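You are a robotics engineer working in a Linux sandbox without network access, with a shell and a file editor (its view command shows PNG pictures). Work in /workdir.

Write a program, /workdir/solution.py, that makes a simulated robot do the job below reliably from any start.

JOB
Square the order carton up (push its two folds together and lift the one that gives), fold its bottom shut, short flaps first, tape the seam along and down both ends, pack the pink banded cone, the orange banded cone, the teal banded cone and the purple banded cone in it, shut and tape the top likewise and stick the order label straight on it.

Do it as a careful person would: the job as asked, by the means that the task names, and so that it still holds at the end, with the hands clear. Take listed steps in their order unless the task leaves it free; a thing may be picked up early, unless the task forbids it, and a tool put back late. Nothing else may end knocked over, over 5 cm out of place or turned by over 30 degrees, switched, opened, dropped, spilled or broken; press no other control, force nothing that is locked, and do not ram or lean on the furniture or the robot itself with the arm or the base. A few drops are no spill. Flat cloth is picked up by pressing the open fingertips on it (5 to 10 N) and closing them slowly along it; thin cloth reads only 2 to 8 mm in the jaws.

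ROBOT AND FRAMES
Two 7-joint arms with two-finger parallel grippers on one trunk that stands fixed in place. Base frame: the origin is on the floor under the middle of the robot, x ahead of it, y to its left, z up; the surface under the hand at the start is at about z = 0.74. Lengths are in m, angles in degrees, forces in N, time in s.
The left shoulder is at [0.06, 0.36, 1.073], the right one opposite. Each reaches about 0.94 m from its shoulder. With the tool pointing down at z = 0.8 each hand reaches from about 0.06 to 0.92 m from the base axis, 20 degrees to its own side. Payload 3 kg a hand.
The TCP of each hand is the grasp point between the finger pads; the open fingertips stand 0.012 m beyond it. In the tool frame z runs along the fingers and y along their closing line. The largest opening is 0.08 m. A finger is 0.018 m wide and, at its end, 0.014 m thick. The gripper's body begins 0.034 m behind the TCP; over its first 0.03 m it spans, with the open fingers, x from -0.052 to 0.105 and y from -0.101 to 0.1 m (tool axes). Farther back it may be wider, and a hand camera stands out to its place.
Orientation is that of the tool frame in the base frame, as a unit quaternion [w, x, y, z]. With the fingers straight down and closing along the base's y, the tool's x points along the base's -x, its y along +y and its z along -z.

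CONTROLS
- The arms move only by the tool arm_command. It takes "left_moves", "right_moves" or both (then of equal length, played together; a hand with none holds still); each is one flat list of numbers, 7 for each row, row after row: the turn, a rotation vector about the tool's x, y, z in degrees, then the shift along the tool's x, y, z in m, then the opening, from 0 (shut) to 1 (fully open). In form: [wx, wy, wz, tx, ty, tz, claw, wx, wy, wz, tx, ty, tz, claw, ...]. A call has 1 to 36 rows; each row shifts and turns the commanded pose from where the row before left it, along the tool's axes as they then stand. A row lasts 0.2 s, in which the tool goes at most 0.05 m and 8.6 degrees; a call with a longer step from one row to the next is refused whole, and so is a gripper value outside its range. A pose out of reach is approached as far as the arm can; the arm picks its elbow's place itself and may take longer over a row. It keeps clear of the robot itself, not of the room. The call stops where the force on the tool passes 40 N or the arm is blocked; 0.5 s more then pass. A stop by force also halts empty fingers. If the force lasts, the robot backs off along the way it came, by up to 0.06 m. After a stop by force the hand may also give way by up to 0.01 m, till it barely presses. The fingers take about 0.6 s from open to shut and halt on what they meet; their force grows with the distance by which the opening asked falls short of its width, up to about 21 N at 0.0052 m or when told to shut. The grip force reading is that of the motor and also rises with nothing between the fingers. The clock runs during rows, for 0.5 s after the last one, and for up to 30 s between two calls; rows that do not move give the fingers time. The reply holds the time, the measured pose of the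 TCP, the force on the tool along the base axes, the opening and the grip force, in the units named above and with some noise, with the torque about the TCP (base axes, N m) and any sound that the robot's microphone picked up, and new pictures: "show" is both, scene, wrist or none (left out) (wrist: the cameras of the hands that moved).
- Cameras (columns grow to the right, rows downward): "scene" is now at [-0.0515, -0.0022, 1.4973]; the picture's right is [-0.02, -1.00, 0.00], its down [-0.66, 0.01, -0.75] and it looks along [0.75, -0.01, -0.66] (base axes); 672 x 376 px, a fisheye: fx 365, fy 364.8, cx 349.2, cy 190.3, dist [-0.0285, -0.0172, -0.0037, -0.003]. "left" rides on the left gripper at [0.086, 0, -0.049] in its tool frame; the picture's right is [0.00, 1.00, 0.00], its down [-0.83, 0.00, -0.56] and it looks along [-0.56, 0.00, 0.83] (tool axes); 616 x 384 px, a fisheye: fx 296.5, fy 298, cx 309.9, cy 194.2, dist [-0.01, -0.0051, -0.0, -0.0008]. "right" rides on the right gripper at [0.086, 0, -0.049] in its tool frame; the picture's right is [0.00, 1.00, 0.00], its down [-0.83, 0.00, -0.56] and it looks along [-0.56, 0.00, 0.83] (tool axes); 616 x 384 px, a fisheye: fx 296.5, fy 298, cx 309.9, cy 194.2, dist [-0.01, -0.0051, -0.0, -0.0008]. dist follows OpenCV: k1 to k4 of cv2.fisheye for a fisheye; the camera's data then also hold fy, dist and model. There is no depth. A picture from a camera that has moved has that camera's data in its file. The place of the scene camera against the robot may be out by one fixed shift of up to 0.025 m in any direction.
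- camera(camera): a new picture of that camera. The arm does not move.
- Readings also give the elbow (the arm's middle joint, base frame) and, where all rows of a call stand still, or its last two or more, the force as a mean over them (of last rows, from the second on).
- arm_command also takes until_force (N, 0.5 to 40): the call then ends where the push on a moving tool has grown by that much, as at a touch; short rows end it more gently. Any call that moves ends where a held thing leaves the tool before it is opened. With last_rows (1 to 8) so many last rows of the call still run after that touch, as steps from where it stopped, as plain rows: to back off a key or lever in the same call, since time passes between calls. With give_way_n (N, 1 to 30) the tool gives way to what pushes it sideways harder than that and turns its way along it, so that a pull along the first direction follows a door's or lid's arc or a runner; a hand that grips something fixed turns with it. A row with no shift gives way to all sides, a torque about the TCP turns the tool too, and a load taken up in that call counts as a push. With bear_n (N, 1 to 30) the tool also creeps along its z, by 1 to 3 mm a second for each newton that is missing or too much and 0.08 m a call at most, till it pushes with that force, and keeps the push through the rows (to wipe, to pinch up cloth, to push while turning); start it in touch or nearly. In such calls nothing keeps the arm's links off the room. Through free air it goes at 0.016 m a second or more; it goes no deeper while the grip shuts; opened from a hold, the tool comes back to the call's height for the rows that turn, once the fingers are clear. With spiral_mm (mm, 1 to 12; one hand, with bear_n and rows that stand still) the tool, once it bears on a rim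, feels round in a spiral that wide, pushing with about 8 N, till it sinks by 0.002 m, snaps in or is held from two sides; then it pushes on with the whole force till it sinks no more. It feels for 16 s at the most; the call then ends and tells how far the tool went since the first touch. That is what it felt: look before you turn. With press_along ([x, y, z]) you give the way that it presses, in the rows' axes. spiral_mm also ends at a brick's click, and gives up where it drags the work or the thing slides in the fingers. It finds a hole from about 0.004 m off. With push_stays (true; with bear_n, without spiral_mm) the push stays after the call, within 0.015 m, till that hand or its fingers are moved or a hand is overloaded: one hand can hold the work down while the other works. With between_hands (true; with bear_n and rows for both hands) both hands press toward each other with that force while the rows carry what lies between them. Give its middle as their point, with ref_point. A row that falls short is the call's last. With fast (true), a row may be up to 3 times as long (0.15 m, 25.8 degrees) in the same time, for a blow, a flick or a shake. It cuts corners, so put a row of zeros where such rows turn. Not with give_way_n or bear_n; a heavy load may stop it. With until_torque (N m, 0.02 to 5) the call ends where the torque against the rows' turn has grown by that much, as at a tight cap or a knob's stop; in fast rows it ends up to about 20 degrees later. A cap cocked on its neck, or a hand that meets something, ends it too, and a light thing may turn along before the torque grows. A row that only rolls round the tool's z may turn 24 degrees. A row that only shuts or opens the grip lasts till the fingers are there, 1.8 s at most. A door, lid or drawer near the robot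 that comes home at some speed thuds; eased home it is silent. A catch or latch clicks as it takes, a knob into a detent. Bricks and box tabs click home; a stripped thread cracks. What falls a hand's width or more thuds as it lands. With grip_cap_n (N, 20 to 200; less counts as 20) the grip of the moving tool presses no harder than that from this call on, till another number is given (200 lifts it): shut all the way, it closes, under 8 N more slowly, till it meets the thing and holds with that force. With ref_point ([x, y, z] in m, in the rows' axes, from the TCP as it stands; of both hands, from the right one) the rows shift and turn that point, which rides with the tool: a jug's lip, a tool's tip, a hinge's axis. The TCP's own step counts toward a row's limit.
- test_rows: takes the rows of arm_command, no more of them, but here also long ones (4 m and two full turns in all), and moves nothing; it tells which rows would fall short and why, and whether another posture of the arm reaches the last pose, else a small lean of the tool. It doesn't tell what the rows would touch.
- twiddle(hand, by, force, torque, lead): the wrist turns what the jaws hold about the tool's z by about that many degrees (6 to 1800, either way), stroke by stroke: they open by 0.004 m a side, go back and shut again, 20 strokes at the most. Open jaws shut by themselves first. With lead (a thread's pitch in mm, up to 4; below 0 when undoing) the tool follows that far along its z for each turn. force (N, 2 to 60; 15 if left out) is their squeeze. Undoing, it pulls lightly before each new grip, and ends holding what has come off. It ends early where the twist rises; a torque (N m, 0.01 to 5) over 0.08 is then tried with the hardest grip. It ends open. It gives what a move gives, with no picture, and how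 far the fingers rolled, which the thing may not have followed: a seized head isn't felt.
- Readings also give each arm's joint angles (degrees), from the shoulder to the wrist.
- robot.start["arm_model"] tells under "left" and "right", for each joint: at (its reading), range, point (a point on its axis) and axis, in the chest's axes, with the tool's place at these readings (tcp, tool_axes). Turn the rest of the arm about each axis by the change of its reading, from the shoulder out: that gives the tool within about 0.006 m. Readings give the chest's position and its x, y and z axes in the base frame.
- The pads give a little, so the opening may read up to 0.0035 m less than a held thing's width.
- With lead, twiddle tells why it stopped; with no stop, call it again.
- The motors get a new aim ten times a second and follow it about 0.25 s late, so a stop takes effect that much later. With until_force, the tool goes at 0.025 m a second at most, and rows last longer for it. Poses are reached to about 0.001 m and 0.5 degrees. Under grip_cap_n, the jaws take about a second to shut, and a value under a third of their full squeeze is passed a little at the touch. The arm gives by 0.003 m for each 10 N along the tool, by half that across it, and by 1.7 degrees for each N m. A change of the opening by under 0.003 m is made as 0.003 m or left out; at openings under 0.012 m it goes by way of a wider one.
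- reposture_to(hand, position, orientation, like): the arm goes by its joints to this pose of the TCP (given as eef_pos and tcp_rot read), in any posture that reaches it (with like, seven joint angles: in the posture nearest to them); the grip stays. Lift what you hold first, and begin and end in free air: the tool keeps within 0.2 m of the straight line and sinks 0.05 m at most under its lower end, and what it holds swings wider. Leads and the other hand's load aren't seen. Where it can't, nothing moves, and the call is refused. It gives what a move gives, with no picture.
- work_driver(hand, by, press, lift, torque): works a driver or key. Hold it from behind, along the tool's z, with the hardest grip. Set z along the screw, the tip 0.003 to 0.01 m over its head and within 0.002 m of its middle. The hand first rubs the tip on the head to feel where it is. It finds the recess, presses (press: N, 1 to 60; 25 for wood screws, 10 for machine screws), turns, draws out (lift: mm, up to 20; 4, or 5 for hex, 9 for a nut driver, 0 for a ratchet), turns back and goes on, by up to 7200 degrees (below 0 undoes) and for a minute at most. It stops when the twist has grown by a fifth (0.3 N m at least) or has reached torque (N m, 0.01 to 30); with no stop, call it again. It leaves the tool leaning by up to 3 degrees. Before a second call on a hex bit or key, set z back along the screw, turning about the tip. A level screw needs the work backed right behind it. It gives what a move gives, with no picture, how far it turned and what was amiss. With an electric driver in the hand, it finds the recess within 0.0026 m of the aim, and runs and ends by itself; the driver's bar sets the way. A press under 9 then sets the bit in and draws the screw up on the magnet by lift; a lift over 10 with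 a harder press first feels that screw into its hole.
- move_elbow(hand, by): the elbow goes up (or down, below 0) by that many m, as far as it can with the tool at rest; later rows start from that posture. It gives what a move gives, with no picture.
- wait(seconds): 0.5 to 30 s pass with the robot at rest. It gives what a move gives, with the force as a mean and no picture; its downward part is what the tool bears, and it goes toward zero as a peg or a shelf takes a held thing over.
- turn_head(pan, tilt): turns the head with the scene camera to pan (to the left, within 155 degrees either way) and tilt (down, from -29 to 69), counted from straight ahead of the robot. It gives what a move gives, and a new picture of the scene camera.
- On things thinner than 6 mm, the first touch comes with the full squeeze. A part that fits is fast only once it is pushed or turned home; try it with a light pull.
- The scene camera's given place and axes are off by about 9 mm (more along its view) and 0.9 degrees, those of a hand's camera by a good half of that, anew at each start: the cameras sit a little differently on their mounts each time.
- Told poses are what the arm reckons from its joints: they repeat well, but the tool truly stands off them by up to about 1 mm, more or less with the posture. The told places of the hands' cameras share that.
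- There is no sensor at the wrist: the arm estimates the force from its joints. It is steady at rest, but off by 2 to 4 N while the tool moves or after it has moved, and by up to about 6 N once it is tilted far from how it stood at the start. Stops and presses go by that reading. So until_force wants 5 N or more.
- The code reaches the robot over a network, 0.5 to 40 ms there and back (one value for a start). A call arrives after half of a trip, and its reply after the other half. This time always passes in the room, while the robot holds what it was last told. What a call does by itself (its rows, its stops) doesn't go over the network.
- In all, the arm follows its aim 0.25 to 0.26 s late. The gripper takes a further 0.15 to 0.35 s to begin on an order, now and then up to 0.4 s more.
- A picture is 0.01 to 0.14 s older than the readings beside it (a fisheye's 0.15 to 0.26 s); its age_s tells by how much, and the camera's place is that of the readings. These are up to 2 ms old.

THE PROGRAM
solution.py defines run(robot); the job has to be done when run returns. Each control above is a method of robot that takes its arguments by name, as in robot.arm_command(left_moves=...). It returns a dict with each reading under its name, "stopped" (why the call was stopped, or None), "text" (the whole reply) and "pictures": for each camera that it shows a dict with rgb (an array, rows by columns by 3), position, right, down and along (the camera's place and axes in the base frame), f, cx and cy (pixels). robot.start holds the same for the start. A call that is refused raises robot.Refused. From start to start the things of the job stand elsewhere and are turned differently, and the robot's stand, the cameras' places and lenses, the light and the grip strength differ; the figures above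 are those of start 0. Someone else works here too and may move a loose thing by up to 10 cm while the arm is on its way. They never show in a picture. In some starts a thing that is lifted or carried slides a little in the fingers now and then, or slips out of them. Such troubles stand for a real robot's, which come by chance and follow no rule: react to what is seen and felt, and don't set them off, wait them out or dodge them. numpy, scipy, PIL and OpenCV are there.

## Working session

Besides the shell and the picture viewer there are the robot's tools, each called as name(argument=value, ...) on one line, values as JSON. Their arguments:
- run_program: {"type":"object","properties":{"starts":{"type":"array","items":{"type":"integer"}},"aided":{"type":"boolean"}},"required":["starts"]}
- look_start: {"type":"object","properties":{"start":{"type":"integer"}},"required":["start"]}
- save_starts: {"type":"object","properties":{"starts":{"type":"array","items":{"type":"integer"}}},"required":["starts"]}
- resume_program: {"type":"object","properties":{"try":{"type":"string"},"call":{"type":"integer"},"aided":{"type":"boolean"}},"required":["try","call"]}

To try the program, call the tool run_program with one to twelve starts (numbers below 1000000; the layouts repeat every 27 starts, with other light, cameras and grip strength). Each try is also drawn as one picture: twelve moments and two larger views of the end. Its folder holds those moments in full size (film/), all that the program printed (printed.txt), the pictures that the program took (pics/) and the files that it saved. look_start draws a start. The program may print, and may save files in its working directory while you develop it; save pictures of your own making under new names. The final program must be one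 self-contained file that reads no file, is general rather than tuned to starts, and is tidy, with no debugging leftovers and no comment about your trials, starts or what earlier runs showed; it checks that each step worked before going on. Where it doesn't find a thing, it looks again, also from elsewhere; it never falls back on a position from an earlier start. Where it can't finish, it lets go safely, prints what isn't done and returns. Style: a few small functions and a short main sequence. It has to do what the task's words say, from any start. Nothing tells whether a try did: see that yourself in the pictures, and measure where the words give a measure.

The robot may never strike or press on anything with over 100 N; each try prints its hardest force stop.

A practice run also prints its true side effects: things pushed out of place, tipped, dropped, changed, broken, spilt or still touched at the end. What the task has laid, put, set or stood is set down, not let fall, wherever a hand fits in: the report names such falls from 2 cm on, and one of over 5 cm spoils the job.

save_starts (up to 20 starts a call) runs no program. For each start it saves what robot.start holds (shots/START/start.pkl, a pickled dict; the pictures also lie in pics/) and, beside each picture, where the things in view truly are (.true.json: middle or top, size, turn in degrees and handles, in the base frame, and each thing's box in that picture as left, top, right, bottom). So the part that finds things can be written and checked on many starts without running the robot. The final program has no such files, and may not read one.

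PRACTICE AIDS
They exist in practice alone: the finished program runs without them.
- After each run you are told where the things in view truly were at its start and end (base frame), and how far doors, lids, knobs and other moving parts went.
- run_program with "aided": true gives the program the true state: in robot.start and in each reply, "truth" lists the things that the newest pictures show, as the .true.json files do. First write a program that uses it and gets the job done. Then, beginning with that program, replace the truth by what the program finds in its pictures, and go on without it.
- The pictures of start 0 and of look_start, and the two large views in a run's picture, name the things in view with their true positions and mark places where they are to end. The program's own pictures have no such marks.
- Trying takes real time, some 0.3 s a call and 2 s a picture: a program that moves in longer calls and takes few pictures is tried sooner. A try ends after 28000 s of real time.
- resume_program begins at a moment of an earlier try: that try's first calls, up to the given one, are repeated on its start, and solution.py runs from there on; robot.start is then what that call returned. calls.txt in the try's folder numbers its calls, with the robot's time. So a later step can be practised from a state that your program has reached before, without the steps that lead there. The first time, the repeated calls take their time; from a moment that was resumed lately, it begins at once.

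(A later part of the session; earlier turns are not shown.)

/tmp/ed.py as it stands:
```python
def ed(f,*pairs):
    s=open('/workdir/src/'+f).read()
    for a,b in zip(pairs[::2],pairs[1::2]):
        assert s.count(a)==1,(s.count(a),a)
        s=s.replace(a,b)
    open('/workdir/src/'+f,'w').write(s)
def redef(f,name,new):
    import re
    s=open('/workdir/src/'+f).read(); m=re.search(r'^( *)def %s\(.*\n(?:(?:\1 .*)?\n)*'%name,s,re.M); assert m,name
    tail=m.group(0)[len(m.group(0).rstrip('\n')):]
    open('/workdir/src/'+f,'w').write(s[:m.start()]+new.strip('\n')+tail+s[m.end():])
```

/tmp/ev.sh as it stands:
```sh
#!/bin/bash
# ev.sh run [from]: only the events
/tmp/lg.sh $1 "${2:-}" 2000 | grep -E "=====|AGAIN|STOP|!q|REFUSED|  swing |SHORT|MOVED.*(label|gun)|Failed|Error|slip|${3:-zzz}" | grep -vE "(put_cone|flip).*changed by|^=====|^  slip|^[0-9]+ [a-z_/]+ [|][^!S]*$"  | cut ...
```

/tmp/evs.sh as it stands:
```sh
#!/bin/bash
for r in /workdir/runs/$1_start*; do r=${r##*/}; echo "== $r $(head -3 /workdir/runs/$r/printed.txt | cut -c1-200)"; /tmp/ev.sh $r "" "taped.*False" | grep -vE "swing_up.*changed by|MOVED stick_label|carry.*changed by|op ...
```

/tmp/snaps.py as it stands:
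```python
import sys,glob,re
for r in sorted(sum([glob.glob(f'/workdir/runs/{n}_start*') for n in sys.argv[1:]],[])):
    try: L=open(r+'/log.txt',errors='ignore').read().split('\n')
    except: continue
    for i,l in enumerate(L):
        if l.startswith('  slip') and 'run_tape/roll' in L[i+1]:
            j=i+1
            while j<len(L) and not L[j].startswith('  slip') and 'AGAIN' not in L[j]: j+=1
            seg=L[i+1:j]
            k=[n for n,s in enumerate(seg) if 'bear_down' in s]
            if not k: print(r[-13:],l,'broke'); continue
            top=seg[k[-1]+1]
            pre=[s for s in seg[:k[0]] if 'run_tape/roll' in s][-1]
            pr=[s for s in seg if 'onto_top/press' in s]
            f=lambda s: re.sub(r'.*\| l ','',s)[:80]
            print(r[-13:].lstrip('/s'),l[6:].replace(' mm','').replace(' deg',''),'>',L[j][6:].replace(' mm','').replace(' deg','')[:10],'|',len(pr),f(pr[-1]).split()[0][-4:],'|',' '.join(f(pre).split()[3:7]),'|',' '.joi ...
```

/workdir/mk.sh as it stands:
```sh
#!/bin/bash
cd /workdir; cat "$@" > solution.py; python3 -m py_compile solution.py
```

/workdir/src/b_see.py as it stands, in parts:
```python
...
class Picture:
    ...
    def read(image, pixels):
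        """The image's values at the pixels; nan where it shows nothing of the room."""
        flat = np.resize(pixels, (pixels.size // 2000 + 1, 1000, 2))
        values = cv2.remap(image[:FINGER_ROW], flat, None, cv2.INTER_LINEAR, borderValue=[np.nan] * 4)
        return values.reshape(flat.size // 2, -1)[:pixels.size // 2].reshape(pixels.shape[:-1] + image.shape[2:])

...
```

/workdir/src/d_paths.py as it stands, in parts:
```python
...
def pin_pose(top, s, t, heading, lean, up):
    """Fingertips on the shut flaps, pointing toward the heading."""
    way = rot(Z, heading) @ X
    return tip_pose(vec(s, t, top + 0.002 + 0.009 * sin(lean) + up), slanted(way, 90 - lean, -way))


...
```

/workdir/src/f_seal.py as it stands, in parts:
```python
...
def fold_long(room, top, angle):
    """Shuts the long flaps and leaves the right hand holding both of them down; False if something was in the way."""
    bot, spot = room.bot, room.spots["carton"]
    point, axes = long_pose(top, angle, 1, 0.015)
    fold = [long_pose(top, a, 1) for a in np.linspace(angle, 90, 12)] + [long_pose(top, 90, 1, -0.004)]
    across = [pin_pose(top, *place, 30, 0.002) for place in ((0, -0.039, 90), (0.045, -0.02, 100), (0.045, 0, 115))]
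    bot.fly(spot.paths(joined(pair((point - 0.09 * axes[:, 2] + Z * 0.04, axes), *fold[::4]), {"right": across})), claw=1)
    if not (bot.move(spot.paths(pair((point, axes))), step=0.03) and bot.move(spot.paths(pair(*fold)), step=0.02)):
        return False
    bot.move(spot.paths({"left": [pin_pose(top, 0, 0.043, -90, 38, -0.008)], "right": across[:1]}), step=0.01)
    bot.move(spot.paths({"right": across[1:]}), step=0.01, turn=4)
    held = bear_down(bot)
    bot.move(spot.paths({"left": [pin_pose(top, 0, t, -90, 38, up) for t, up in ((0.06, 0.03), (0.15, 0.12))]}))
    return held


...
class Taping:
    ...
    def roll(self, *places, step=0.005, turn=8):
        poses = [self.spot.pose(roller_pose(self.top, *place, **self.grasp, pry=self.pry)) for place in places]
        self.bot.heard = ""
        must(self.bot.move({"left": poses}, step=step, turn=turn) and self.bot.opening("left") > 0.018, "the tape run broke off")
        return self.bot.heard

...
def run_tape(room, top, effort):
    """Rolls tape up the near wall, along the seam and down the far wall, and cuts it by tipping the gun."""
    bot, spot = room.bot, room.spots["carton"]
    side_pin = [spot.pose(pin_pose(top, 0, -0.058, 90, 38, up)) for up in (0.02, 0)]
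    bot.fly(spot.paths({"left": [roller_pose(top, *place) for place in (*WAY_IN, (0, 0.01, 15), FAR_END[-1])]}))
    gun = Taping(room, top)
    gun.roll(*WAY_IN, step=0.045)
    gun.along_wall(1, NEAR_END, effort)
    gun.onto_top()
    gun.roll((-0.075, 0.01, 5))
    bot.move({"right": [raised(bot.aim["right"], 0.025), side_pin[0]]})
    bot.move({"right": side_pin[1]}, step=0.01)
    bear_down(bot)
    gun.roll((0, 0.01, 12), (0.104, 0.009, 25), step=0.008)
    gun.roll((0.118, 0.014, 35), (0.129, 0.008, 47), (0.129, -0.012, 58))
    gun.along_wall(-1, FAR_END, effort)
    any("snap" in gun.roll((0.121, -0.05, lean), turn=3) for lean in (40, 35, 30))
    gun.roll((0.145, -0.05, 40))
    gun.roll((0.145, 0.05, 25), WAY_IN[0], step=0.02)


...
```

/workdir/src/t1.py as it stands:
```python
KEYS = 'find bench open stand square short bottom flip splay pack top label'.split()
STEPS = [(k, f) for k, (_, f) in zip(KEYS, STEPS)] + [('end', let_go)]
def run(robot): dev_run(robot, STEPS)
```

```bash
cd /workdir && python3 - <<'E'
exec(open('/tmp/ed.py').read())
ed('f_seal.py','pin_pose(top, *place, 30, 0.002)','pin_pose(top, *place, 33, 0.002)',
 '    gun.roll((-0.075, 0.01, 5))\n','    gun.roll((-0.075, 0.01, -8))    # leaning back keeps the handle off the right wrist\n')
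E
./mk.sh src/[a-z]_*.py src/dbg.py src/t1.py; cat src/b_see.py | sed -n 1,311p
```

```text
# ---------------------------------------------------------------- pictures

HUES = {"pink": (14, 11, 0.3), "orange": (-34, 11, 0.5), "teal": (182, 35, 0.15), "purple": (48, 24, 0.14),
        "red": (-7, 11, 0.4), "tape": (-60, 12, 0.55), "card": (-62, 9, 0.3), "wood": (-46, 9, 0.15)}
WOOD = vec(4.88, 4.67, 4.44)     # log of the table's colour in neutral light
FINGER_ROW = 292                 # the fingers hide what is below this row of a hand's picture


def blur(image, width):
    return cv2.GaussianBlur(np.asarray(image, np.float32), (0, 0), width)


def level_grid(z, step, xs=(0.25, 1.0), ys=(-0.75, 0.7)):
    x, y = np.meshgrid(np.arange(*xs, step), np.arange(*ys, step), indexing="ij")
    return np.stack([x, y, np.full_like(x, z)], -1)


class Picture:
    """A fisheye picture; mount is the camera's true turn and shift from its told place, white its colour cast."""

    def __init__(self, data, mount, white):
        self.data, self.layers = data, {}
        self.colour = (np.log(np.asarray(data["rgb"], np.float32) + 4) - white).astype(np.float32)
        axes = np.array([data["right"], data["down"], data["along"]], float).T
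        self.eye = np.array(data["position"]) + axes @ mount[3:]
        self.axes = axes @ Rotation.from_rotvec(mount[:3]).as_matrix()

    def pixels(self, points):
        seen = ((np.asarray(points) - self.eye) @ self.axes).astype(np.float32)
        radius = np.hypot(seen[..., :1], seen[..., 1:2]) + 1e-9
        angle = np.minimum(np.arctan2(radius, seen[..., 2:]), 1.5)
        stretch = np.polyval(np.float32([*self.data["dist"][::-1], 1]), angle * angle)
        focal, centre = np.float32([[self.data["f"], self.data["fy"]], [self.data["cx"], self.data["cy"]]])
        return centre + focal * seen[..., :2] * (angle * stretch / radius)

    @staticmethod
    def read(image, pixels):
        """The image's values at the pixels; nan where it shows nothing of the room."""
        flat = np.resize(pixels, (pixels.size // 2000 + 1, 1000, 2))
        values = cv2.remap(image[:FINGER_ROW], flat, None, cv2.INTER_LINEAR, borderValue=[np.nan] * 4)
        return values.reshape(flat.size // 2, -1)[:pixels.size // 2].reshape(pixels.shape[:-1] + image.shape[2:])

    def sample(self, points, name=None):
        return self.read(self.colour if name is None else self.mask(name), self.pixels(points))

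    def mask(self, name):
        if name not in self.layers:
            red, green, blue = cv2.split(blur(self.colour, 0.8))
            depth, hue = cv2.cartToPolar(red - green, blue - green, angleInDegrees=True)
            if name in HUES:
                middle, width, least = HUES[name]
                mask = (np.abs((hue - middle + 180) % 360 - 180) < width) & (depth > least)
            else:
                mask = (depth < 0.2) & (green > WOOD[1] + 0.25 if name == "white" else green < WOOD[1] + 0.25)
            self.layers[name] = blur(mask, 0.8)
        return self.layers[name]

    def contrast(self, lines, width):
        """How strong an edge lies along each line (points on the last axis but one), from 0 to 1."""
        if width not in self.layers:
            image = np.dstack([self.colour, 0.4 * self.mask("card")])
            self.layers[width] = [slope * width for slope in np.gradient(blur(image, width), axis=(1, 0))]
        pixels = self.pixels(lines)
        along, middles = np.diff(pixels, axis=-2), (pixels[..., 1:, :] + pixels[..., :-1, :]) / 2
        along /= np.linalg.norm(along, axis=-1, keepdims=True) + 1e-6
        rightward, downward = (self.read(slope, middles) for slope in self.layers[width])
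        strength = np.linalg.norm((rightward * along[..., 1:] - downward * along[..., :1]).mean(-2), axis=-1)
        return strength / (strength + 0.1)


def grain(picture, grid, width):
    """The table's grain on the grid, how it changes with the camera's mount, and where it is seen."""
    rays, grey = grid - picture.eye, np.nan_to_num(picture.sample(grid).mean(-1))
    wood = (-rays[..., 2] > 0.6 * np.linalg.norm(rays, axis=-1)) & (np.abs(grey - WOOD.mean()) < 0.55)
    wood &= blur(np.nan_to_num(picture.sample(grid, "wood")), 1) > 0.5
    wood = ndimage.binary_erosion(wood, iterations=3)
    fine = [blur(grey * wood, w) / (blur(wood, w) + 1e-6) for w in (width, 3 * width)]
    slope = np.stack(np.gradient(fine[0] - fine[1], grid[1, 0, 0] - grid[0, 0, 0]), -1)
    pull = np.dstack([slope, -(slope * rays[..., :2]).sum(-1) / rays[..., 2]])
    change = -np.dstack([np.cross(rays, pull) @ picture.axes, pull @ picture.axes])
    return fine[0] - fine[1], change, wood & (blur(wood, 1.5 * width) > 0.9)


def calibrate(bot, shots):
    """Finds the hand cameras' colour casts and true mounts from the table in the shots (hand, camera's data)."""
    hands, prior = list(SIDE), np.tile([1 / 0.008] * 3 + [1 / 0.005] * 3, 2) ** 2
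    for hand in hands:
        table = level_grid(TABLE, 0.01, (0.45, 0.8), (-0.7, 0.5))
        colours = [Picture(data, np.zeros(6), 0).sample(table) for owner, data in shots if owner == hand]
        bot.white[hand] = np.nanmedian(colours, (0, 1, 2)) - WOOD
    for step, width in [(0.006, 1.5)] * 4 + [(0.004, 1.0)] * 5 + [(0.003, 0.8)] * 5:
        grid = level_grid(TABLE, step)
        maps = [(hands.index(hand), *grain(Picture(data, bot.mount[hand], bot.white[hand]), grid, width))
                for hand, data in shots]
        mounts = np.concatenate([bot.mount[hand] for hand in hands])
        normal, side = np.diag(prior), -prior * mounts
        for (a, fine_a, change_a, seen_a), (b, fine_b, change_b, seen_b) in combinations(maps, 2):
            both = seen_a & seen_b
            error, jacobian = (fine_a - fine_b)[both], np.zeros((both.sum(), 12))
            jacobian[:, 6 * a:6 * a + 6] += change_a[both]
            jacobian[:, 6 * b:6 * b + 6] -= change_b[both]
            weight = 0.02 / (0.012 ** 2 + error ** 2)
            normal, side = normal + jacobian.T * weight @ jacobian, side - jacobian.T @ (weight * error)
        bot.mount.update(zip(hands, (mounts + 1.6 * np.linalg.solve(normal, side)).reshape(2, 6)))


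# ---------------------------------------------------------------- shapes

FLAP, LEAFLET_SLOPE = 0.075, 0.51
UPRIGHT, INVERTED = 0.123, 0.197               # height of the upper flaps' hinges, either way up
Shape = namedtuple("Shape", "patches lines")   # points of each colour, and edges, in a thing's own frame
Fit = namedtuple("Fit", "spot angle cover sharpness")


def anneal(score, low, high, count):
    """The best (x, y, yaw, angle) between low and high by score(tries, size), where size shrinks from 1."""
    random = np.random.default_rng(1)
    tries = random.uniform(low, high, (count, 4))
    for size in 0.72 ** np.arange(13):
        best = tries[np.argsort(-score(tries, size))[:int(4 + 50 * size)]]
        steps = random.normal(size=(420, 4)) * [0.012, 0.012, 8, 12] * size
        tries = np.vstack([best, np.clip(np.resize(best, steps.shape) + steps, low, high)])
        tries[-80:, 3] = random.uniform(low[3], high[3], 80)
    return best[0]


def spread_out(points, tries):
    """Points of a thing's own frame at each of the tries."""
    turns = Rotation.from_euler("z", -tries[:, 2:3], degrees=True).as_matrix()
    return (points @ turns + np.insert(tries[:, None, :2], 2, TABLE, -1)).astype(np.float32)


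def match(pictures, shapes, tries, width):
    """Score, colour cover and edge sharpness of tries of a shape that is given at the angles 0, 90 and 180."""
    along, across = cos(tries[:, 3]), sin(tries[:, 3])
    weights = np.column_stack([1 + along - across, 2 * across, 1 - along - across]) / 2

    def placed(parts):
        points = (weights @ np.reshape(parts, (3, -1))).reshape(len(tries), -1, 3)
        return spread_out(points, tries).reshape((len(tries),) + np.shape(parts)[1:])

    def tally(values, even):
        seen = (~np.isnan(values)).sum((0, 2))
        return np.nansum(values - even, (0, 2)) / values.shape[2], np.nansum(values, (0, 2)) / np.maximum(seen, 1)

    patches = {name: placed([shape.patches[name] for shape in shapes]) for name in shapes[0].patches}
    score, cover = np.mean([tally(np.array([picture.sample(points, name) for picture in pictures]), 0.25)
                            for name, points in patches.items()], 0)
    if not width:
        return score, cover, 0 * cover
    lines = placed([shape.lines for shape in shapes])
    edge, sharpness = tally(np.array([picture.contrast(lines, width) for picture in pictures]), 0.2)
    return score * min(1, width ** 2 / 4) + 2 * edge, cover, sharpness


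def locate(pictures, shape, guess, spread, angles=(0, 0)):
    """Where shape(angle) best fits the pictures, within spread (x, y, yaw) of the guess."""
    shapes, guess = [shape(angle) for angle in (0, 90, 180)], vec(*guess[:3])

    def search(reach, coarse):
        def score(tries, size):
            size *= coarse
            by_colour = size == 1 and all(spread[:2])
            return match(pictures, shapes, tries, 0 if by_colour else 4 if size > 0.3 else 2 if size > 0.1 else 1)[0]

        low, high = vec(*guess - reach, angles[0]), vec(*guess + reach, angles[1])
        return anneal(score, low, high, int(np.clip(np.prod((high - low) / [0.02, 0.02, 20, 30] + 1), 1500, 9000)))

    found = np.array([search(spread, 1), search(np.minimum(spread, (0.015, 0.015, 5)), 0.2)])
    _, cover, sharpness, *best = max(np.column_stack([*match(pictures, shapes, found, 1), found]).tolist())
    return Fit(Spot(*best[:3]), best[3], cover, sharpness)


def outline(*corners, piece=0.04):
    """A run of straight edges, cut into lines of four points."""
    lines = []
    for a, b in zip(corners, corners[1:]):
        knots = np.linspace(a, b, max(1, round(np.linalg.norm(np.subtract(a, b)) / piece)) + 1)
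        lines += [np.linspace(p, q, 4) for p, q in zip(knots, knots[1:])]
    return lines


def ring(centre, radius, count=8):
    angles = np.arange(count)[:, None] * 360 / count
    return centre + radius * (X * cos(angles) + Y * sin(angles))


def circle(centre, radius):
    points = ring(centre, radius, 18)
    return [np.roll(points, -n, 0)[:4] for n in range(0, 18, 3)]


def lattice(xs, ys, z):
    return [vec(x, y, z) for x in xs for y in ys]


def rectangle(xs, ys, z):
    return outline(*[vec(xs[i], ys[j], z) for i, j in ((0, 0), (1, 0), (1, 1), (0, 1), (0, 0))])


def cone_shape(colour):
    yarn = np.vstack([ring(Z * 0.084, 0.013), ring(Z * 0.07, 0.014), ring(Z * 0.008, 0.018)])
    return lambda _: Shape({colour: yarn}, circle(Z * 0.085, 0.0165) + circle(Z * 0.095, 0.004))


def fallen_shape(colour):
    """A cone on its side, from its middle, with the tip toward s."""
    def arc(s, most=60):
        radius = 0.0192 - 0.097 * s
        return [vec(s, radius * sin(angle), 0.018 - 0.087 * s + radius * cos(angle)) for angle in np.linspace(-most, most, 4)]

    sides = [line for end in (0, 3) for line in outline(arc(-0.038, 90)[end], arc(0.036, 90)[end], piece=0.025)]
    yarn = [point for s in (-0.034, -0.02, 0.017, 0.031) for point in arc(s)]
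    return lambda _: Shape({colour: yarn, "white": arc(-0.001, 40)}, sides + [arc(-0.0115), arc(0.0085)])


def gun_shape(side):
    """The tape gun lying with its roll up (side 1), from the middle of its roller, or turned over about its handle (-1)."""
    hub, top = vec(-0.105, 0.033 + 0.0258 * side, 0.055), 0.042 if side > 0 else 0.031
    core, rims = ring(hub, 0.028), circle(hub, 0.038) + circle(hub, 0.0535)
    if side < 0:
        core, rims = core[5:], [line for line in rims if line[:, 1].mean() < hub[1]]
    return lambda _: Shape({"red": [*core, *lattice(np.linspace(-0.27, -0.18, 4), (0.027, 0.039), top - 0.002)]},
                           rims + rectangle((-0.292, -0.166), (0.022, 0.044), top))


def label_shape(_):
    """The label on its feeder."""
    white = lattice((-0.05, -0.038, 0, 0.025, 0.05), (-0.032, 0.032), 0.075)
    slate = lattice((-0.015, 0.02, 0.05), (-0.049, 0.049), 0.075) + lattice([0.07], (-0.04, 0, 0.04), 0.075)
    return Shape({"white": white, "slate": slate}, rectangle((-0.057, 0.057), (-0.038, 0.038), 0.075))


def leaflet_shape(_):
    """The standing leaflet's face, from the middle of its foot."""
    def face(t, height):
        return vec(LEAFLET_SLOPE * height, t, height)
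    white = [face(t, 0.006) for t in np.linspace(-0.2, 0.2, 9)] + [face(t, h) for t in (-0.2, 0.2) for h in (0.05, 0.1, 0.15)]
    table = lattice([-0.012], np.linspace(-0.2, 0.2, 9), 0) + lattice([0], (-0.225, 0.225), 0)
    return Shape({"white": white, "wood": table},
                 outline(face(-0.21, 0.2), face(-0.21, 0), face(0.21, 0), face(0.21, 0.2)))


def table_shape(_):
    """The table's front edge."""
    return Shape({"wood": lattice((0.01, 0.03, 0.06), np.linspace(-0.7, 0.45, 12), 0)},
                 outline(-0.7 * Y, 0.45 * Y, piece=0.06))


def lying_shape(angle):
    """The carton on its long wall, opened by that angle, from the middle of its flat outline."""
    left = vec(0, 0.182, 0.003)
    ridge = left + 0.152 * (Z * sin(angle) - Y * cos(angle)) + Z * 0.004
    right = ridge - Y * 0.212
    card = [a + (b - a) * k + X * s for a, b in ((left, ridge), (ridge, right)) for k in (0.08, 0.5, 0.92)
            for s in (-0.125, -0.04, 0.04, 0.125)]
    rim = [corner + X * s for s, corners in ((0.135, (left, ridge, right)), (-0.135, (right, ridge, left))) for corner in corners]
    return Shape({"card": card}, outline(*rim, rim[0]))


def corners(angle, height, out=0.0):
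    """The corners of the standing carton whose walls meet at that angle."""
    across = X * cos(angle) + Y * sin(angle)
    return [X * (0.107 + out) * s + across * (0.077 + out) * t + Z * height for s, t in ((1, 1), (-1, 1), (-1, -1), (1, -1))]


def walls(angle, height):
    """The standing carton's upright folds and its foot."""
    foot = corners(angle, 0, 0.001)
    card = [corner + Z * z for corner in corners(angle, 0, -0.015) for z in (0.02, height / 2, height - 0.02)]
    posts = [line for corner in foot for line in outline(corner, corner + Z * height, piece=0.06)]
    return Shape({"card": card}, outline(*foot, foot[0], piece=0.07) + posts)


def tube_shape(top):
    """The carton on end with its flaps straight up, its walls meeting at the angle."""
    def shape(angle):
        a, b, c, d = corners(angle, top + FLAP)
        card, lines = walls(angle, top)
        for start, end, lower in ((a, b, 0), (b, c, 0.004), (c, d, 0), (d, a, 0.004)):
            lines = lines + outline(start * 0.98 + end * 0.02 - Z * lower, end * 0.98 + start * 0.02 - Z * lower, piece=0.1)
        return Shape(card, lines)
    return shape


def flaps_shape(top, out):
    """The squared carton with its short (out is X) or long (out is Y) upper flaps folded inward by the angle."""
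    def shape(angle):
        (card, lines), rim = walls(90, top), corners(90, top + 0.001, 0.001)
        lines = lines + outline(*rim, rim[0], piece=0.07)
        for way in (out, -out):
            hinge = way * [0.107, 0.077, 0] + Z * (top - 0.004 * abs(way[0]))
            along, flap = np.cross(Z, way) * [0.104, 0.073, 0], FLAP * (Z * cos(angle) - way * sin(angle))
            lines = lines + outline(hinge + along + flap, hinge - along + flap, piece=0.025)
        return Shape(card, lines)
    return shape


def shut_shape(top):
    """The carton with its upper flaps shut."""
    card, lines = walls(90, top)
    rim = corners(90, top + 0.001, 0.001)
    return lambda _: Shape(card, lines + outline(*rim, rim[0]))


def stuck_shape(_):
    """The label on the carton's top."""
    white = lattice((-0.05, -0.038, 0, 0.025, 0.05), (-0.032, 0.032), UPRIGHT + 0.003)
    return Shape({"white": white}, rectangle((-0.057, 0.057), (-0.038, 0.038), UPRIGHT + 0.003))
```

run_program(starts=[2005,2017,1006,2012,213], aided=true)

```text
start 2005: the program ran to its end; ended at 1195 s after 669 calls; force stops 0; side effects: none; picture: runs/100_start2005/film.png
truly, at the start (base frame, m): pink banded cone middle [0.88, -0.23, 0.787], turned 104.0 degrees; order carton inside top [0.584, 0.044, 0.818], turned -77.0 degrees; orange banded cone middle [0.635, -0.274, 0.787], turned -136.0 degrees; teal banded cone middle [0.554, -0.25, 0.787], turned -117.0 degrees; purple banded cone middle [0.653, -0.453, 0.787], turned -73.0 degrees; order label middle [0.783, -0.354, 0.815], turned -102.0 degrees; order carton left top flap middle [0.723, 0.106, 0.748], turned to 0.0 degrees (shut 90.0, open 0.0); order carton left wall middle [0.631, 0.085, 0.748],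 turned to 2.0 degrees (shut 90.0, open 0.0); order carton front top flap middle [0.734, 0.078, 0.742], turned to 0.0 degrees (shut 90.0, open 0.0); red tape gun middle [0.714, 0.268, 0.769], turned -1.0 degrees; order carton back bottom flap middle [0.574, -0.112, 0.751], turned to 0.0 degrees (shut 90.0, open 0.0); order carton left bottom flap middle [0.538, 0.065, 0.748], turned to 0.0 degrees (shut 90.0, open 0.0); order carton front bottom flap middle [0.541, 0.034, 0.742], turned to 0.0 degrees (shut 90.0, open 0.0); order carton back top flap middle [0.767, -0.068, 0.751], turned to 0.0 degrees (shut 90.0, open 0.0); order carton back wall middle [0.67, -0.09, 0.751], turned to 178.0 degrees (shut 90.0, open 0.0)
truly, at the end (base frame, m): order carton middle [0.562, 0.086, 0.802], turned 20.0 degrees; order label middle [0.605, -0.022, 0.865], turned -71.0 degrees; order carton front top flap middle [0.575, 0.05, 0.863], turned to 90.2 degrees (shut 90.0, open 0.0); order carton back top flap middle [0.597, -0.024, 0.863], turned to 90.3 degrees (shut 90.0, open 0.0); order carton left top flap middle [0.521, -0.011, 0.859], turned to 90.0 degrees (shut 90.0, open 0.0); order carton right top flap middle [0.65, 0.037, 0.859], turned to 90.0 degrees (shut 90.0, open 0.0); order carton back wall middle [0.61, -0.06, 0.802], turned to 88.5 degrees (shut 90.0, open 0.0)
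truly, parts that move: order carton left top flap turns from 90 (shut) to 0 (open) degrees: 0 at the start, -22.7 to 90.5 on the way, 90 at the end; order carton left wall turns from 90 (shut) to 0 (open) degrees: 2 at the start, 2 to 135 on the way, 91.5 at the end; order carton front top flap turns from 90 (shut) to 0 (open) degrees: 0 at the start, -48.9 to 90.4 on the way, 90.2 at the end; order carton back bottom flap turns from 90 (shut) to 0 (open) degrees: 0 at the start, -20 to 90.3 on the way, 90 at the end; order carton left bottom flap turns from 90 (shut) to 0 (open) degrees: 0 at the start, 0 to 98.6 on the way, 89.7 at the end; order carton front bottom flap turns from 90 (shut) to 0 (open) degrees: 0 at the start, 0 to 90.4 on the way, 90 at the end; order carton back top flap turns from 90 (shut) to 0 (open) degrees: 0 at the start, -49.2 to 90.4 on the way, 90.3 at the end; order carton back wall turns from 90 (shut) to 0 (open) degrees: 178 at the start, 45 to 178 on the way, 88.5 at the end

start 2017: the program ran to its end; ended at 1222 s after 684 calls; force stops 0; side effects: none; picture: runs/100_start2017/film.png
truly, at the start (base frame, m): pink banded cone middle [0.559, -0.261, 0.787], turned -96.0 degrees; order carton inside top [0.646, 0.192, 0.818], turned -97.0 degrees; orange banded cone middle [0.577, -0.172, 0.787], turned -125.0 degrees; teal banded cone middle [0.856, -0.019, 0.787], turned -150.0 degrees; purple banded cone middle [0.722, -0.284, 0.787], turned 23.0 degrees; order label middle [0.77, -0.173, 0.815], turned -81.0 degrees; order carton left bottom flap middle [0.609, 0.227, 0.748], turned to 0.0 degrees (shut 90.0, open 0.0); order carton front bottom flap middle [0.602, 0.197, 0.742], turned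 to 0.0 degrees (shut 90.0, open 0.0); order carton left wall middle [0.703, 0.215, 0.748], turned to 2.0 degrees (shut 90.0, open 0.0); red tape gun middle [0.719, 0.382, 0.769], turned 0.0 degrees; order carton left top flap middle [0.798, 0.204, 0.748], turned to 0.0 degrees (shut 90.0, open 0.0); order carton back bottom flap middle [0.584, 0.048, 0.751], turned to 0.0 degrees (shut 90.0, open 0.0); order carton front top flap middle [0.798, 0.174, 0.742], turned to 0.0 degrees (shut 90.0, open 0.0); order carton back wall middle [0.682, 0.037, 0.751], turned to 178.0 degrees (shut 90.0, open 0.0); order carton right bottom flap middle [0.585, 0.018, 0.744], turned to -0.0 degrees (shut 90.0, open 0.0); order carton right wall middle [0.679, 0.007, 0.744], turned to 2.0 degrees (shut 90.0, open 0.0)
truly, at the end (base frame, m): order carton middle [0.563, 0.111, 0.802], turned 16.0 degrees; order label middle [0.6, 0.004, 0.865], turned -74.0 degrees; order carton front top flap middle [0.574, 0.074, 0.863], turned to 90.2 degrees (shut 90.0, open 0.0); order carton left top flap middle [0.517, 0.016, 0.859], turned to 89.9 degrees (shut 90.0, open 0.0); order carton right top flap middle [0.648, 0.057, 0.859], turned to 89.9 degrees (shut 90.0, open 0.0); order carton back top flap middle [0.592, -0.001, 0.863], turned to 90.2 degrees (shut 90.0, open 0.0)
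truly, parts that move: order carton left bottom flap turns from 90 (shut) to 0 (open) degrees: 0 at the start, 0 to 102.7 on the way, 89.7 at the end; order carton front bottom flap turns from 90 (shut) to 0 (open) degrees: 0 at the start, -1.4 to 90.5 on the way, 90 at the end; order carton left wall turns from 90 (shut) to 0 (open) degrees: 2 at the start, 2 to 135 on the way, 91.6 at the end; order carton left top flap turns from 90 (shut) to 0 (open) degrees: 0 at the start, -23.7 to 90.6 on the way, 89.9 at the end; order carton back bottom flap turns from 90 (shut) to 0 (open) degrees: 0 at the start, -20.1 to 90.4 on the way, 90 at the end; order carton front top flap turns from 90 (shut) to 0 (open) degrees: 0 at the start, -49 to 90.4 on the way, 90.2 at the end; order carton back wall turns from 90 (shut) to 0 (open) degrees: 178 at the start, 45 to 178 on the way, 88.4 at the end; order carton right bottom flap turns from 90 (shut) to 0 (open) degrees: -0 at the start, -0 to 103.1 on the way, 89.7 at the end

start 1006: the program ran to its end; ended at 1187 s after 679 calls; force stops 0; side effects: none; picture: runs/100_start1006/film.png
truly, at the start (base frame, m): pink banded cone middle [0.88, -0.23, 0.787], turned 104.0 degrees; order carton inside top [0.584, 0.044, 0.818], turned -77.0 degrees; orange banded cone middle [0.635, -0.274, 0.787], turned -136.0 degrees; teal banded cone middle [0.554, -0.25, 0.787], turned -117.0 degrees; purple banded cone middle [0.653, -0.453, 0.787], turned -73.0 degrees; order label middle [0.783, -0.354, 0.815], turned -102.0 degrees; order carton left bottom flap middle [0.538, 0.065, 0.748], turned to 0.0 degrees (shut 90.0, open 0.0); order carton front bottom flap middle [0.541, 0.034, 0.742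], turned to 0.0 degrees (shut 90.0, open 0.0); order carton left wall middle [0.631, 0.085, 0.748], turned to 2.0 degrees (shut 90.0, open 0.0); order carton back bottom flap middle [0.574, -0.112, 0.751], turned to 0.0 degrees (shut 90.0, open 0.0); order carton back wall middle [0.67, -0.09, 0.751], turned to 178.0 degrees (shut 90.0, open 0.0); order carton left top flap middle [0.723, 0.106, 0.748], turned to 0.0 degrees (shut 90.0, open 0.0); order carton front top flap middle [0.734, 0.078, 0.742], turned to 0.0 degrees (shut 90.0, open 0.0)
truly, at the end (base frame, m): order carton middle [0.563, 0.087, 0.802], turned 19.0 degrees; order label middle [0.602, -0.021, 0.865], turned -71.0 degrees; order carton front top flap middle [0.576, 0.051, 0.863], turned to 90.2 degrees (shut 90.0, open 0.0); order carton back top flap middle [0.598, -0.023, 0.863], turned to 90.3 degrees (shut 90.0, open 0.0); order carton left top flap middle [0.523, -0.009, 0.859], turned to 90.0 degrees (shut 90.0, open 0.0); order carton right top flap middle [0.652, 0.038, 0.859], turned to 90.0 degrees (shut 90.0, open 0.0); order carton back wall middle [0.611, -0.059, 0.802], turned to 88.6 degrees (shut 90.0, open 0.0)
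truly, parts that move: order carton left bottom flap turns from 90 (shut) to 0 (open) degrees: 0 at the start, 0 to 97.9 on the way, 89.7 at the end; order carton front bottom flap turns from 90 (shut) to 0 (open) degrees: 0 at the start, 0 to 90.3 on the way, 90 at the end; order carton left wall turns from 90 (shut) to 0 (open) degrees: 2 at the start, 2 to 135 on the way, 91.4 at the end; order carton back bottom flap turns from 90 (shut) to 0 (open) degrees: 0 at the start, -13.4 to 90.3 on the way, 90 at the end; order carton back wall turns from 90 (shut) to 0 (open) degrees: 178 at the start, 45 to 178 on the way, 88.6 at the end; order carton left top flap turns from 90 (shut) to 0 (open) degrees: 0 at the start, -23.4 to 90.3 on the way, 90 at the end; order carton front top flap turns from 90 (shut) to 0 (open) degrees: 0 at the start, -48.9 to 90.3 on the way, 90.2 at the end; order carton back top flap turns from 90 (shut) to 0 (open) degrees: 0 at the start, -48.4 to 90.4 on the way, 90.3 at the end

start 2012: the program ran to its end; ended at 1311 s after 745 calls; force stops 0; side effects: none; picture: runs/100_start2012/film.png
truly, at the start (base frame, m): pink banded cone middle [0.506, -0.135, 0.787], turned -85.0 degrees; order carton inside top [0.63, 0.201, 0.818], turned -79.0 degrees; orange banded cone middle [0.681, -0.1, 0.787], turned 25.0 degrees; teal banded cone middle [0.743, -0.256, 0.787], turned 69.0 degrees; purple banded cone middle [0.606, -0.114, 0.787], turned 114.0 degrees; order label middle [0.793, -0.107, 0.815], turned -99.0 degrees; order carton left bottom flap middle [0.585, 0.223, 0.748], turned to 0.0 degrees (shut 90.0, open 0.0); order carton front bottom flap middle [0.586, 0.192, 0.742], turned to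 0.0 degrees (shut 90.0, open 0.0); order carton left wall middle [0.678, 0.241, 0.748], turned to 2.0 degrees (shut 90.0, open 0.0); order carton back bottom flap middle [0.614, 0.045, 0.751], turned to 0.0 degrees (shut 90.0, open 0.0); order carton right bottom flap middle [0.624, 0.016, 0.744], turned to -0.0 degrees (shut 90.0, open 0.0); order carton back wall middle [0.712, 0.064, 0.751], turned to 178.0 degrees (shut 90.0, open 0.0); red tape gun middle [0.655, 0.424, 0.769], turned -6.0 degrees; order carton left top flap middle [0.771, 0.258, 0.748], turned to 0.0 degrees (shut 90.0, open 0.0); order carton right wall middle [0.717, 0.034, 0.744], turned to 2.0 degrees (shut 90.0, open 0.0); order carton front top flap middle [0.781, 0.229, 0.742], turned to 0.0 degrees (shut 90.0, open 0.0)
truly, at the end (base frame, m): order carton middle [0.549, 0.161, 0.802], turned 11.0 degrees; order label middle [0.573, 0.053, 0.865], turned -79.0 degrees; order carton front top flap middle [0.556, 0.124, 0.863], turned to 90.2 degrees (shut 90.0, open 0.0); order carton left top flap middle [0.494, 0.071, 0.859], turned to 89.9 degrees (shut 90.0, open 0.0); order carton right top flap middle [0.629, 0.1, 0.859], turned to 89.9 degrees (shut 90.0, open 0.0); order carton back top flap middle [0.567, 0.047, 0.863], turned to 90.2 degrees (shut 90.0, open 0.0); order carton left wall middle [0.457, 0.065, 0.802], turned to 91.7 degrees (shut 90.0, open 0.0); order carton right wall middle [0.666, 0.106, 0.802], turned to 91.7 degrees (shut 90.0, open 0.0)
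truly, parts that move: order carton left bottom flap turns from 90 (shut) to 0 (open) degrees: 0 at the start, 0 to 98.4 on the way, 89.7 at the end; order carton front bottom flap turns from 90 (shut) to 0 (open) degrees: 0 at the start, -1.4 to 90.3 on the way, 90 at the end; order carton left wall turns from 90 (shut) to 0 (open) degrees: 2 at the start, 2 to 135 on the way, 91.7 at the end; order carton back bottom flap turns from 90 (shut) to 0 (open) degrees: 0 at the start, -19.3 to 90.3 on the way, 90 at the end; order carton right bottom flap turns from 90 (shut) to 0 (open) degrees: -0 at the start, -0 to 98.3 on the way, 89.7 at the end; order carton back wall turns from 90 (shut) to 0 (open) degrees: 178 at the start, 45 to 178 on the way, 88.3 at the end; order carton left top flap turns from 90 (shut) to 0 (open) degrees: 0 at the start, -23.2 to 90.5 on the way, 89.9 at the end; order carton right wall turns from 90 (shut) to 0 (open) degrees: 2 at the start, 2 to 135 on the way, 91.7 at the end

start 213: the program ran to its end; ended at 1417 s after 852 calls; force stops 0; side effects: none; picture: runs/100_start213/film.png
truly, at the start (base frame, m): pink banded cone middle [0.588, -0.173, 0.787], turned -102.0 degrees; order carton inside top [0.54, 0.222, 0.818], turned -91.0 degrees; orange banded cone middle [0.495, -0.178, 0.787], turned -111.0 degrees; teal banded cone middle [0.559, -0.099, 0.787], turned -127.0 degrees; purple banded cone middle [0.613, -0.252, 0.787], turned -21.0 degrees; order label middle [0.743, -0.128, 0.815], turned -118.0 degrees; label feeder middle [0.766, -0.14, 0.777], turned -118.0 degrees; order carton left wall middle [0.595, 0.251, 0.748], turned to 2.0 degrees (shut 90.0, open 0.0); order carton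 left top flap middle [0.69, 0.25, 0.748], turned to 0.0 degrees (shut 90.0, open 0.0); red tape gun middle [0.661, 0.414, 0.769], turned 1.0 degrees; order carton left bottom flap middle [0.5, 0.253, 0.748], turned to 0.0 degrees (shut 90.0, open 0.0); order carton front top flap middle [0.694, 0.22, 0.742], turned to 0.0 degrees (shut 90.0, open 0.0); order carton front bottom flap middle [0.496, 0.223, 0.742], turned to 0.0 degrees (shut 90.0, open 0.0); order carton back wall middle [0.593, 0.071, 0.751], turned to 178.0 degrees (shut 90.0, open 0.0); order carton back top flap middle [0.691, 0.07, 0.751], turned to 0.0 degrees (shut 90.0, open 0.0); order carton back bottom flap middle [0.494, 0.073, 0.751], turned to 0.0 degrees (shut 90.0, open 0.0)
truly, at the end (base frame, m): order carton middle [0.547, 0.195, 0.802], turned 8.0 degrees; order label middle [0.567, 0.081, 0.865], turned -83.0 degrees; order carton front top flap middle [0.552, 0.158, 0.863], turned to 90.2 degrees (shut 90.0, open 0.0); order carton left top flap middle [0.488, 0.109, 0.859], turned to 89.9 degrees (shut 90.0, open 0.0); order carton right top flap middle [0.623, 0.129, 0.859], turned to 89.9 degrees (shut 90.0, open 0.0); order carton back top flap middle [0.559, 0.081, 0.863], turned to 90.2 degrees (shut 90.0, open 0.0); order carton left wall middle [0.45, 0.105, 0.802], turned to 91.0 degrees (shut 90.0, open 0.0); order carton back wall middle [0.564, 0.043, 0.802], turned to 89.0 degrees (shut 90.0, open 0.0)
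truly, parts that move: order carton left wall turns from 90 (shut) to 0 (open) degrees: 2 at the start, 2 to 135 on the way, 91 at the end; order carton left top flap turns from 90 (shut) to 0 (open) degrees: 0 at the start, -24.8 to 92.3 on the way, 89.9 at the end; order carton left bottom flap turns from 90 (shut) to 0 (open) degrees: 0 at the start, 0 to 99.1 on the way, 89.7 at the end; order carton front top flap turns from 90 (shut) to 0 (open) degrees: 0 at the start, -49.1 to 90.4 on the way, 90.2 at the end; order carton front bottom flap turns from 90 (shut) to 0 (open) degrees: 0 at the start, -1.3 to 90.3 on the way, 90 at the end; order carton back wall turns from 90 (shut) to 0 (open) degrees: 178 at the start, 45 to 178 on the way, 89 at the end; order carton back top flap turns from 90 (shut) to 0 (open) degrees: 0 at the start, -49.2 to 90.5 on the way, 90.2 at the end; order carton back bottom flap turns from 90 (shut) to 0 (open) degrees: 0 at the start, -21.7 to 90.3 on the way, 90 at the end
```

```bash
cd /workdir; /tmp/evs.sh 100 20; python3 /tmp/snaps.py 100
```

```text
== 100_start1006 
  SHORT fly/clear left h row 4 (row 4: the arm is stretched; short by 0.011 m and 0.0 degrees)
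335 fly/clear | l 500,268,1179 e0,-2,-1 F-1,0,1 o0 | r 500,-450,1180 e-1,-180,0 F1,2,-1 !q-11,-4,-10,106,19,104,-25
  SHORT fly/clear left h row 3 (row 3: the arm is stretched; short by 0.026 m and 0.0 degrees)
404 fly/clear | l 500,271,1180 F0,-2,0 | r 434,-29,1130 e-66,241,-50 F0,1,0 !q23,-14,18,126,3,63,-52
== 100_start2005 
  SHORT fly/clear left h row 4 (row 4: the arm is stretched; short by 0.025 m and 0.0 degrees)
331 fly/clear | l 501,268,1180 e1,-2,0 F0,0,3 o0 | r 500,-450,1179 e-1,-180,-1 F0,-1,-1 !q-12,-4,-9,106,19,104,-25
  SHORT fly/clear left h row 3 (row 3: the arm is stretched; short by 0.024 m and 0.0 degrees)
400 fly/clear | l 501,268,1179 e1,-2,-1 F-2,0,0 | r 436,-30,1130 e-64,240,-50 F0,0,0 !q23,-14,18,126,3,63,-52
== 100_start2012 
264 take_gun | l 615,412,870 F-1,1,0 o0 STOP row 5 (left hand): the held thing left the tool; the comman
AGAIN the tape gun could not be taken
301 bear_down/press | r 585,-2,954 e1,1,18 F0,-1,14 !q17,22,10,111,45,51,-112
302 bear_down/press | r 585,-2,954 e1,1,20 F-2,-1,20 !q17,22,10,111,45,51,-112
303 bear_down/press | r 585,-2,954 e1,1,21 F-3,-1,20 !q17,22,10,111,45,51,-112
593 put_gun | l 613,414,880 F-2,0,0 o0 STOP row 5 (left hand): the held thing left the tool; the comman heard: thud
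  MOVED surveys/survey red tape gun [655. 426. 769.  -5.   0.] [617. 314. 767.  30. 176.]
REFUSED turn_gun/fly reposture_to it found no way there; nothing moved
AGAIN the tape gun could not be put back
== 100_start2017 
  SHORT fly/clear left h row 3 (row 3: the arm is stretched; short by 0.008 m and 0.0 degrees)
412 fly/clear | l 500,269,1179 F-1,0,2 | r 433,1,1130 e-67,271,-50 F0,0,0 !q24,-10,20,122,2,63,-46
== 100_start213 
44 put_cone | r 623,-549,934 e-2,51,-1 F-1,0,0 o0 !q-12,18,-6,117,3,46,39 STOP row 8 (right hand): the held thing left the tool; the comma heard: thud
AGAIN the purple cone could not be stood aside
105 put_cone | r 578,-308,935 e23,392,0 F-1,1,0 o0 !q7,6,-1,132,0,41,65 STOP row 5 (right hand): the held thing left the tool; the comma heard: thud
AGAIN the pink cone could not be stood aside
157 put_cone | r 640,-332,935 e-95,268,0 F0,0,0 o0 !q11,16,-9,120,3,45,0 STOP row 7 (right hand): the held thing left the tool; the comma heard: thud
AGAIN the teal cone could not be stood aside
392 take_gun | l 623,395,1070 F0,-2,0 o0 STOP row 5 (left hand): the held thing left the tool; the comman heard: thud
AGAIN the tape gun could not be taken
427 bear_down/press | r 590,0,954 e1,1,19 F-4,0,14 !q18,23,10,110,45,51,-111
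717 put_gun | l 622,394,896 e-1,1,16 F0,-1,-1 o0 !q-2,15,-2,130,1,27,-183 STOP row 5 (left hand): the held thing left the tool; the comman heard: thud
  MOVED surveys/survey red tape gun [661. 414. 769.   1.   0.] [659. 354. 769.  19.   0.]
AGAIN the tape gun could not be put back
100_start1006  -1.5 29.0 grip 20.2 >  4.5 28.1  | 3 1132 | F1,-1,7 o22 T0.17 O22.1 | e0,0,2 a1 F1,-1,8 o22 T-0.33 O22.1
100_start1006  -1.1 29.5 grip 19.8 >  4.8 29.0  | 4 1057 | F0,-2,6 o22 T0.24 O22.1 | e0,0,3 a1 F-1,-1,7 o22 T-0.25 O22.1
100_start2005  -3.0 10.3 grip 28.7 >  -1.5 11.3 | 4 1129 | F0,4,5 o22 T0.25 O21.8 | e0,0,3 a1 F0,2,4 o22 T-0.51 O21.8
100_start2005  -1.8 10.5 grip 28.9 >  -0.1 11.2 | 3 1056 | F-2,2,2 o22 T0.18 O21.8 | e0,1,3 a0 F-2,2,3 o22 T-0.36 O21.8
100_start2012  0.6 11.4 grip 29.5 >  1.1 12.0  | 4 1131 | F-2,1,3 o22 T0.30 O21.8 | e-1,0,2 a1 F-2,1,4 o22 T-0.28 O21.8
100_start2012  -0.4 6.2 grip 28.9 >  0.6 12.0  | 3 1057 | F-2,0,5 o22 T0.27 O21.8 | e-1,0,1 a1 F-2,1,6 o22 T-0.31 O21.8
100_start2017  -0.2 7.7 grip 30.1 >  0.7 8.5 g | 4 1130 | F0,-4,5 o22 T0.42 O21.8 | e1,1,2 a0 F1,-5,4 o22 T-0.24 O21.8
100_start2017  -0.3 7.9 grip 30.0 >  0.5 7.8 g | 4 1056 | F0,-5,4 o22 T0.23 O21.8 | e-1,-1,2 a1 F2,-6,3 o22 T-0.44 O21.8
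100_start213  -3.3 13.7 grip 36.6 >  -2.3 13.8 | 3 1130 | F1,-4,6 o22 T0.35 O21.9 | e0,1,2 a1 F2,-4,6 o22 T-0.17 O21.9
100_start213  -2.9 11.0 grip 36.8 >  -1.4 11.3 | 3 1056 | F2,-4,4 o22 T0.39 O21.9 | e-1,1,2 a1 F2,-3,6 o22 T-0.32 O21.9
```

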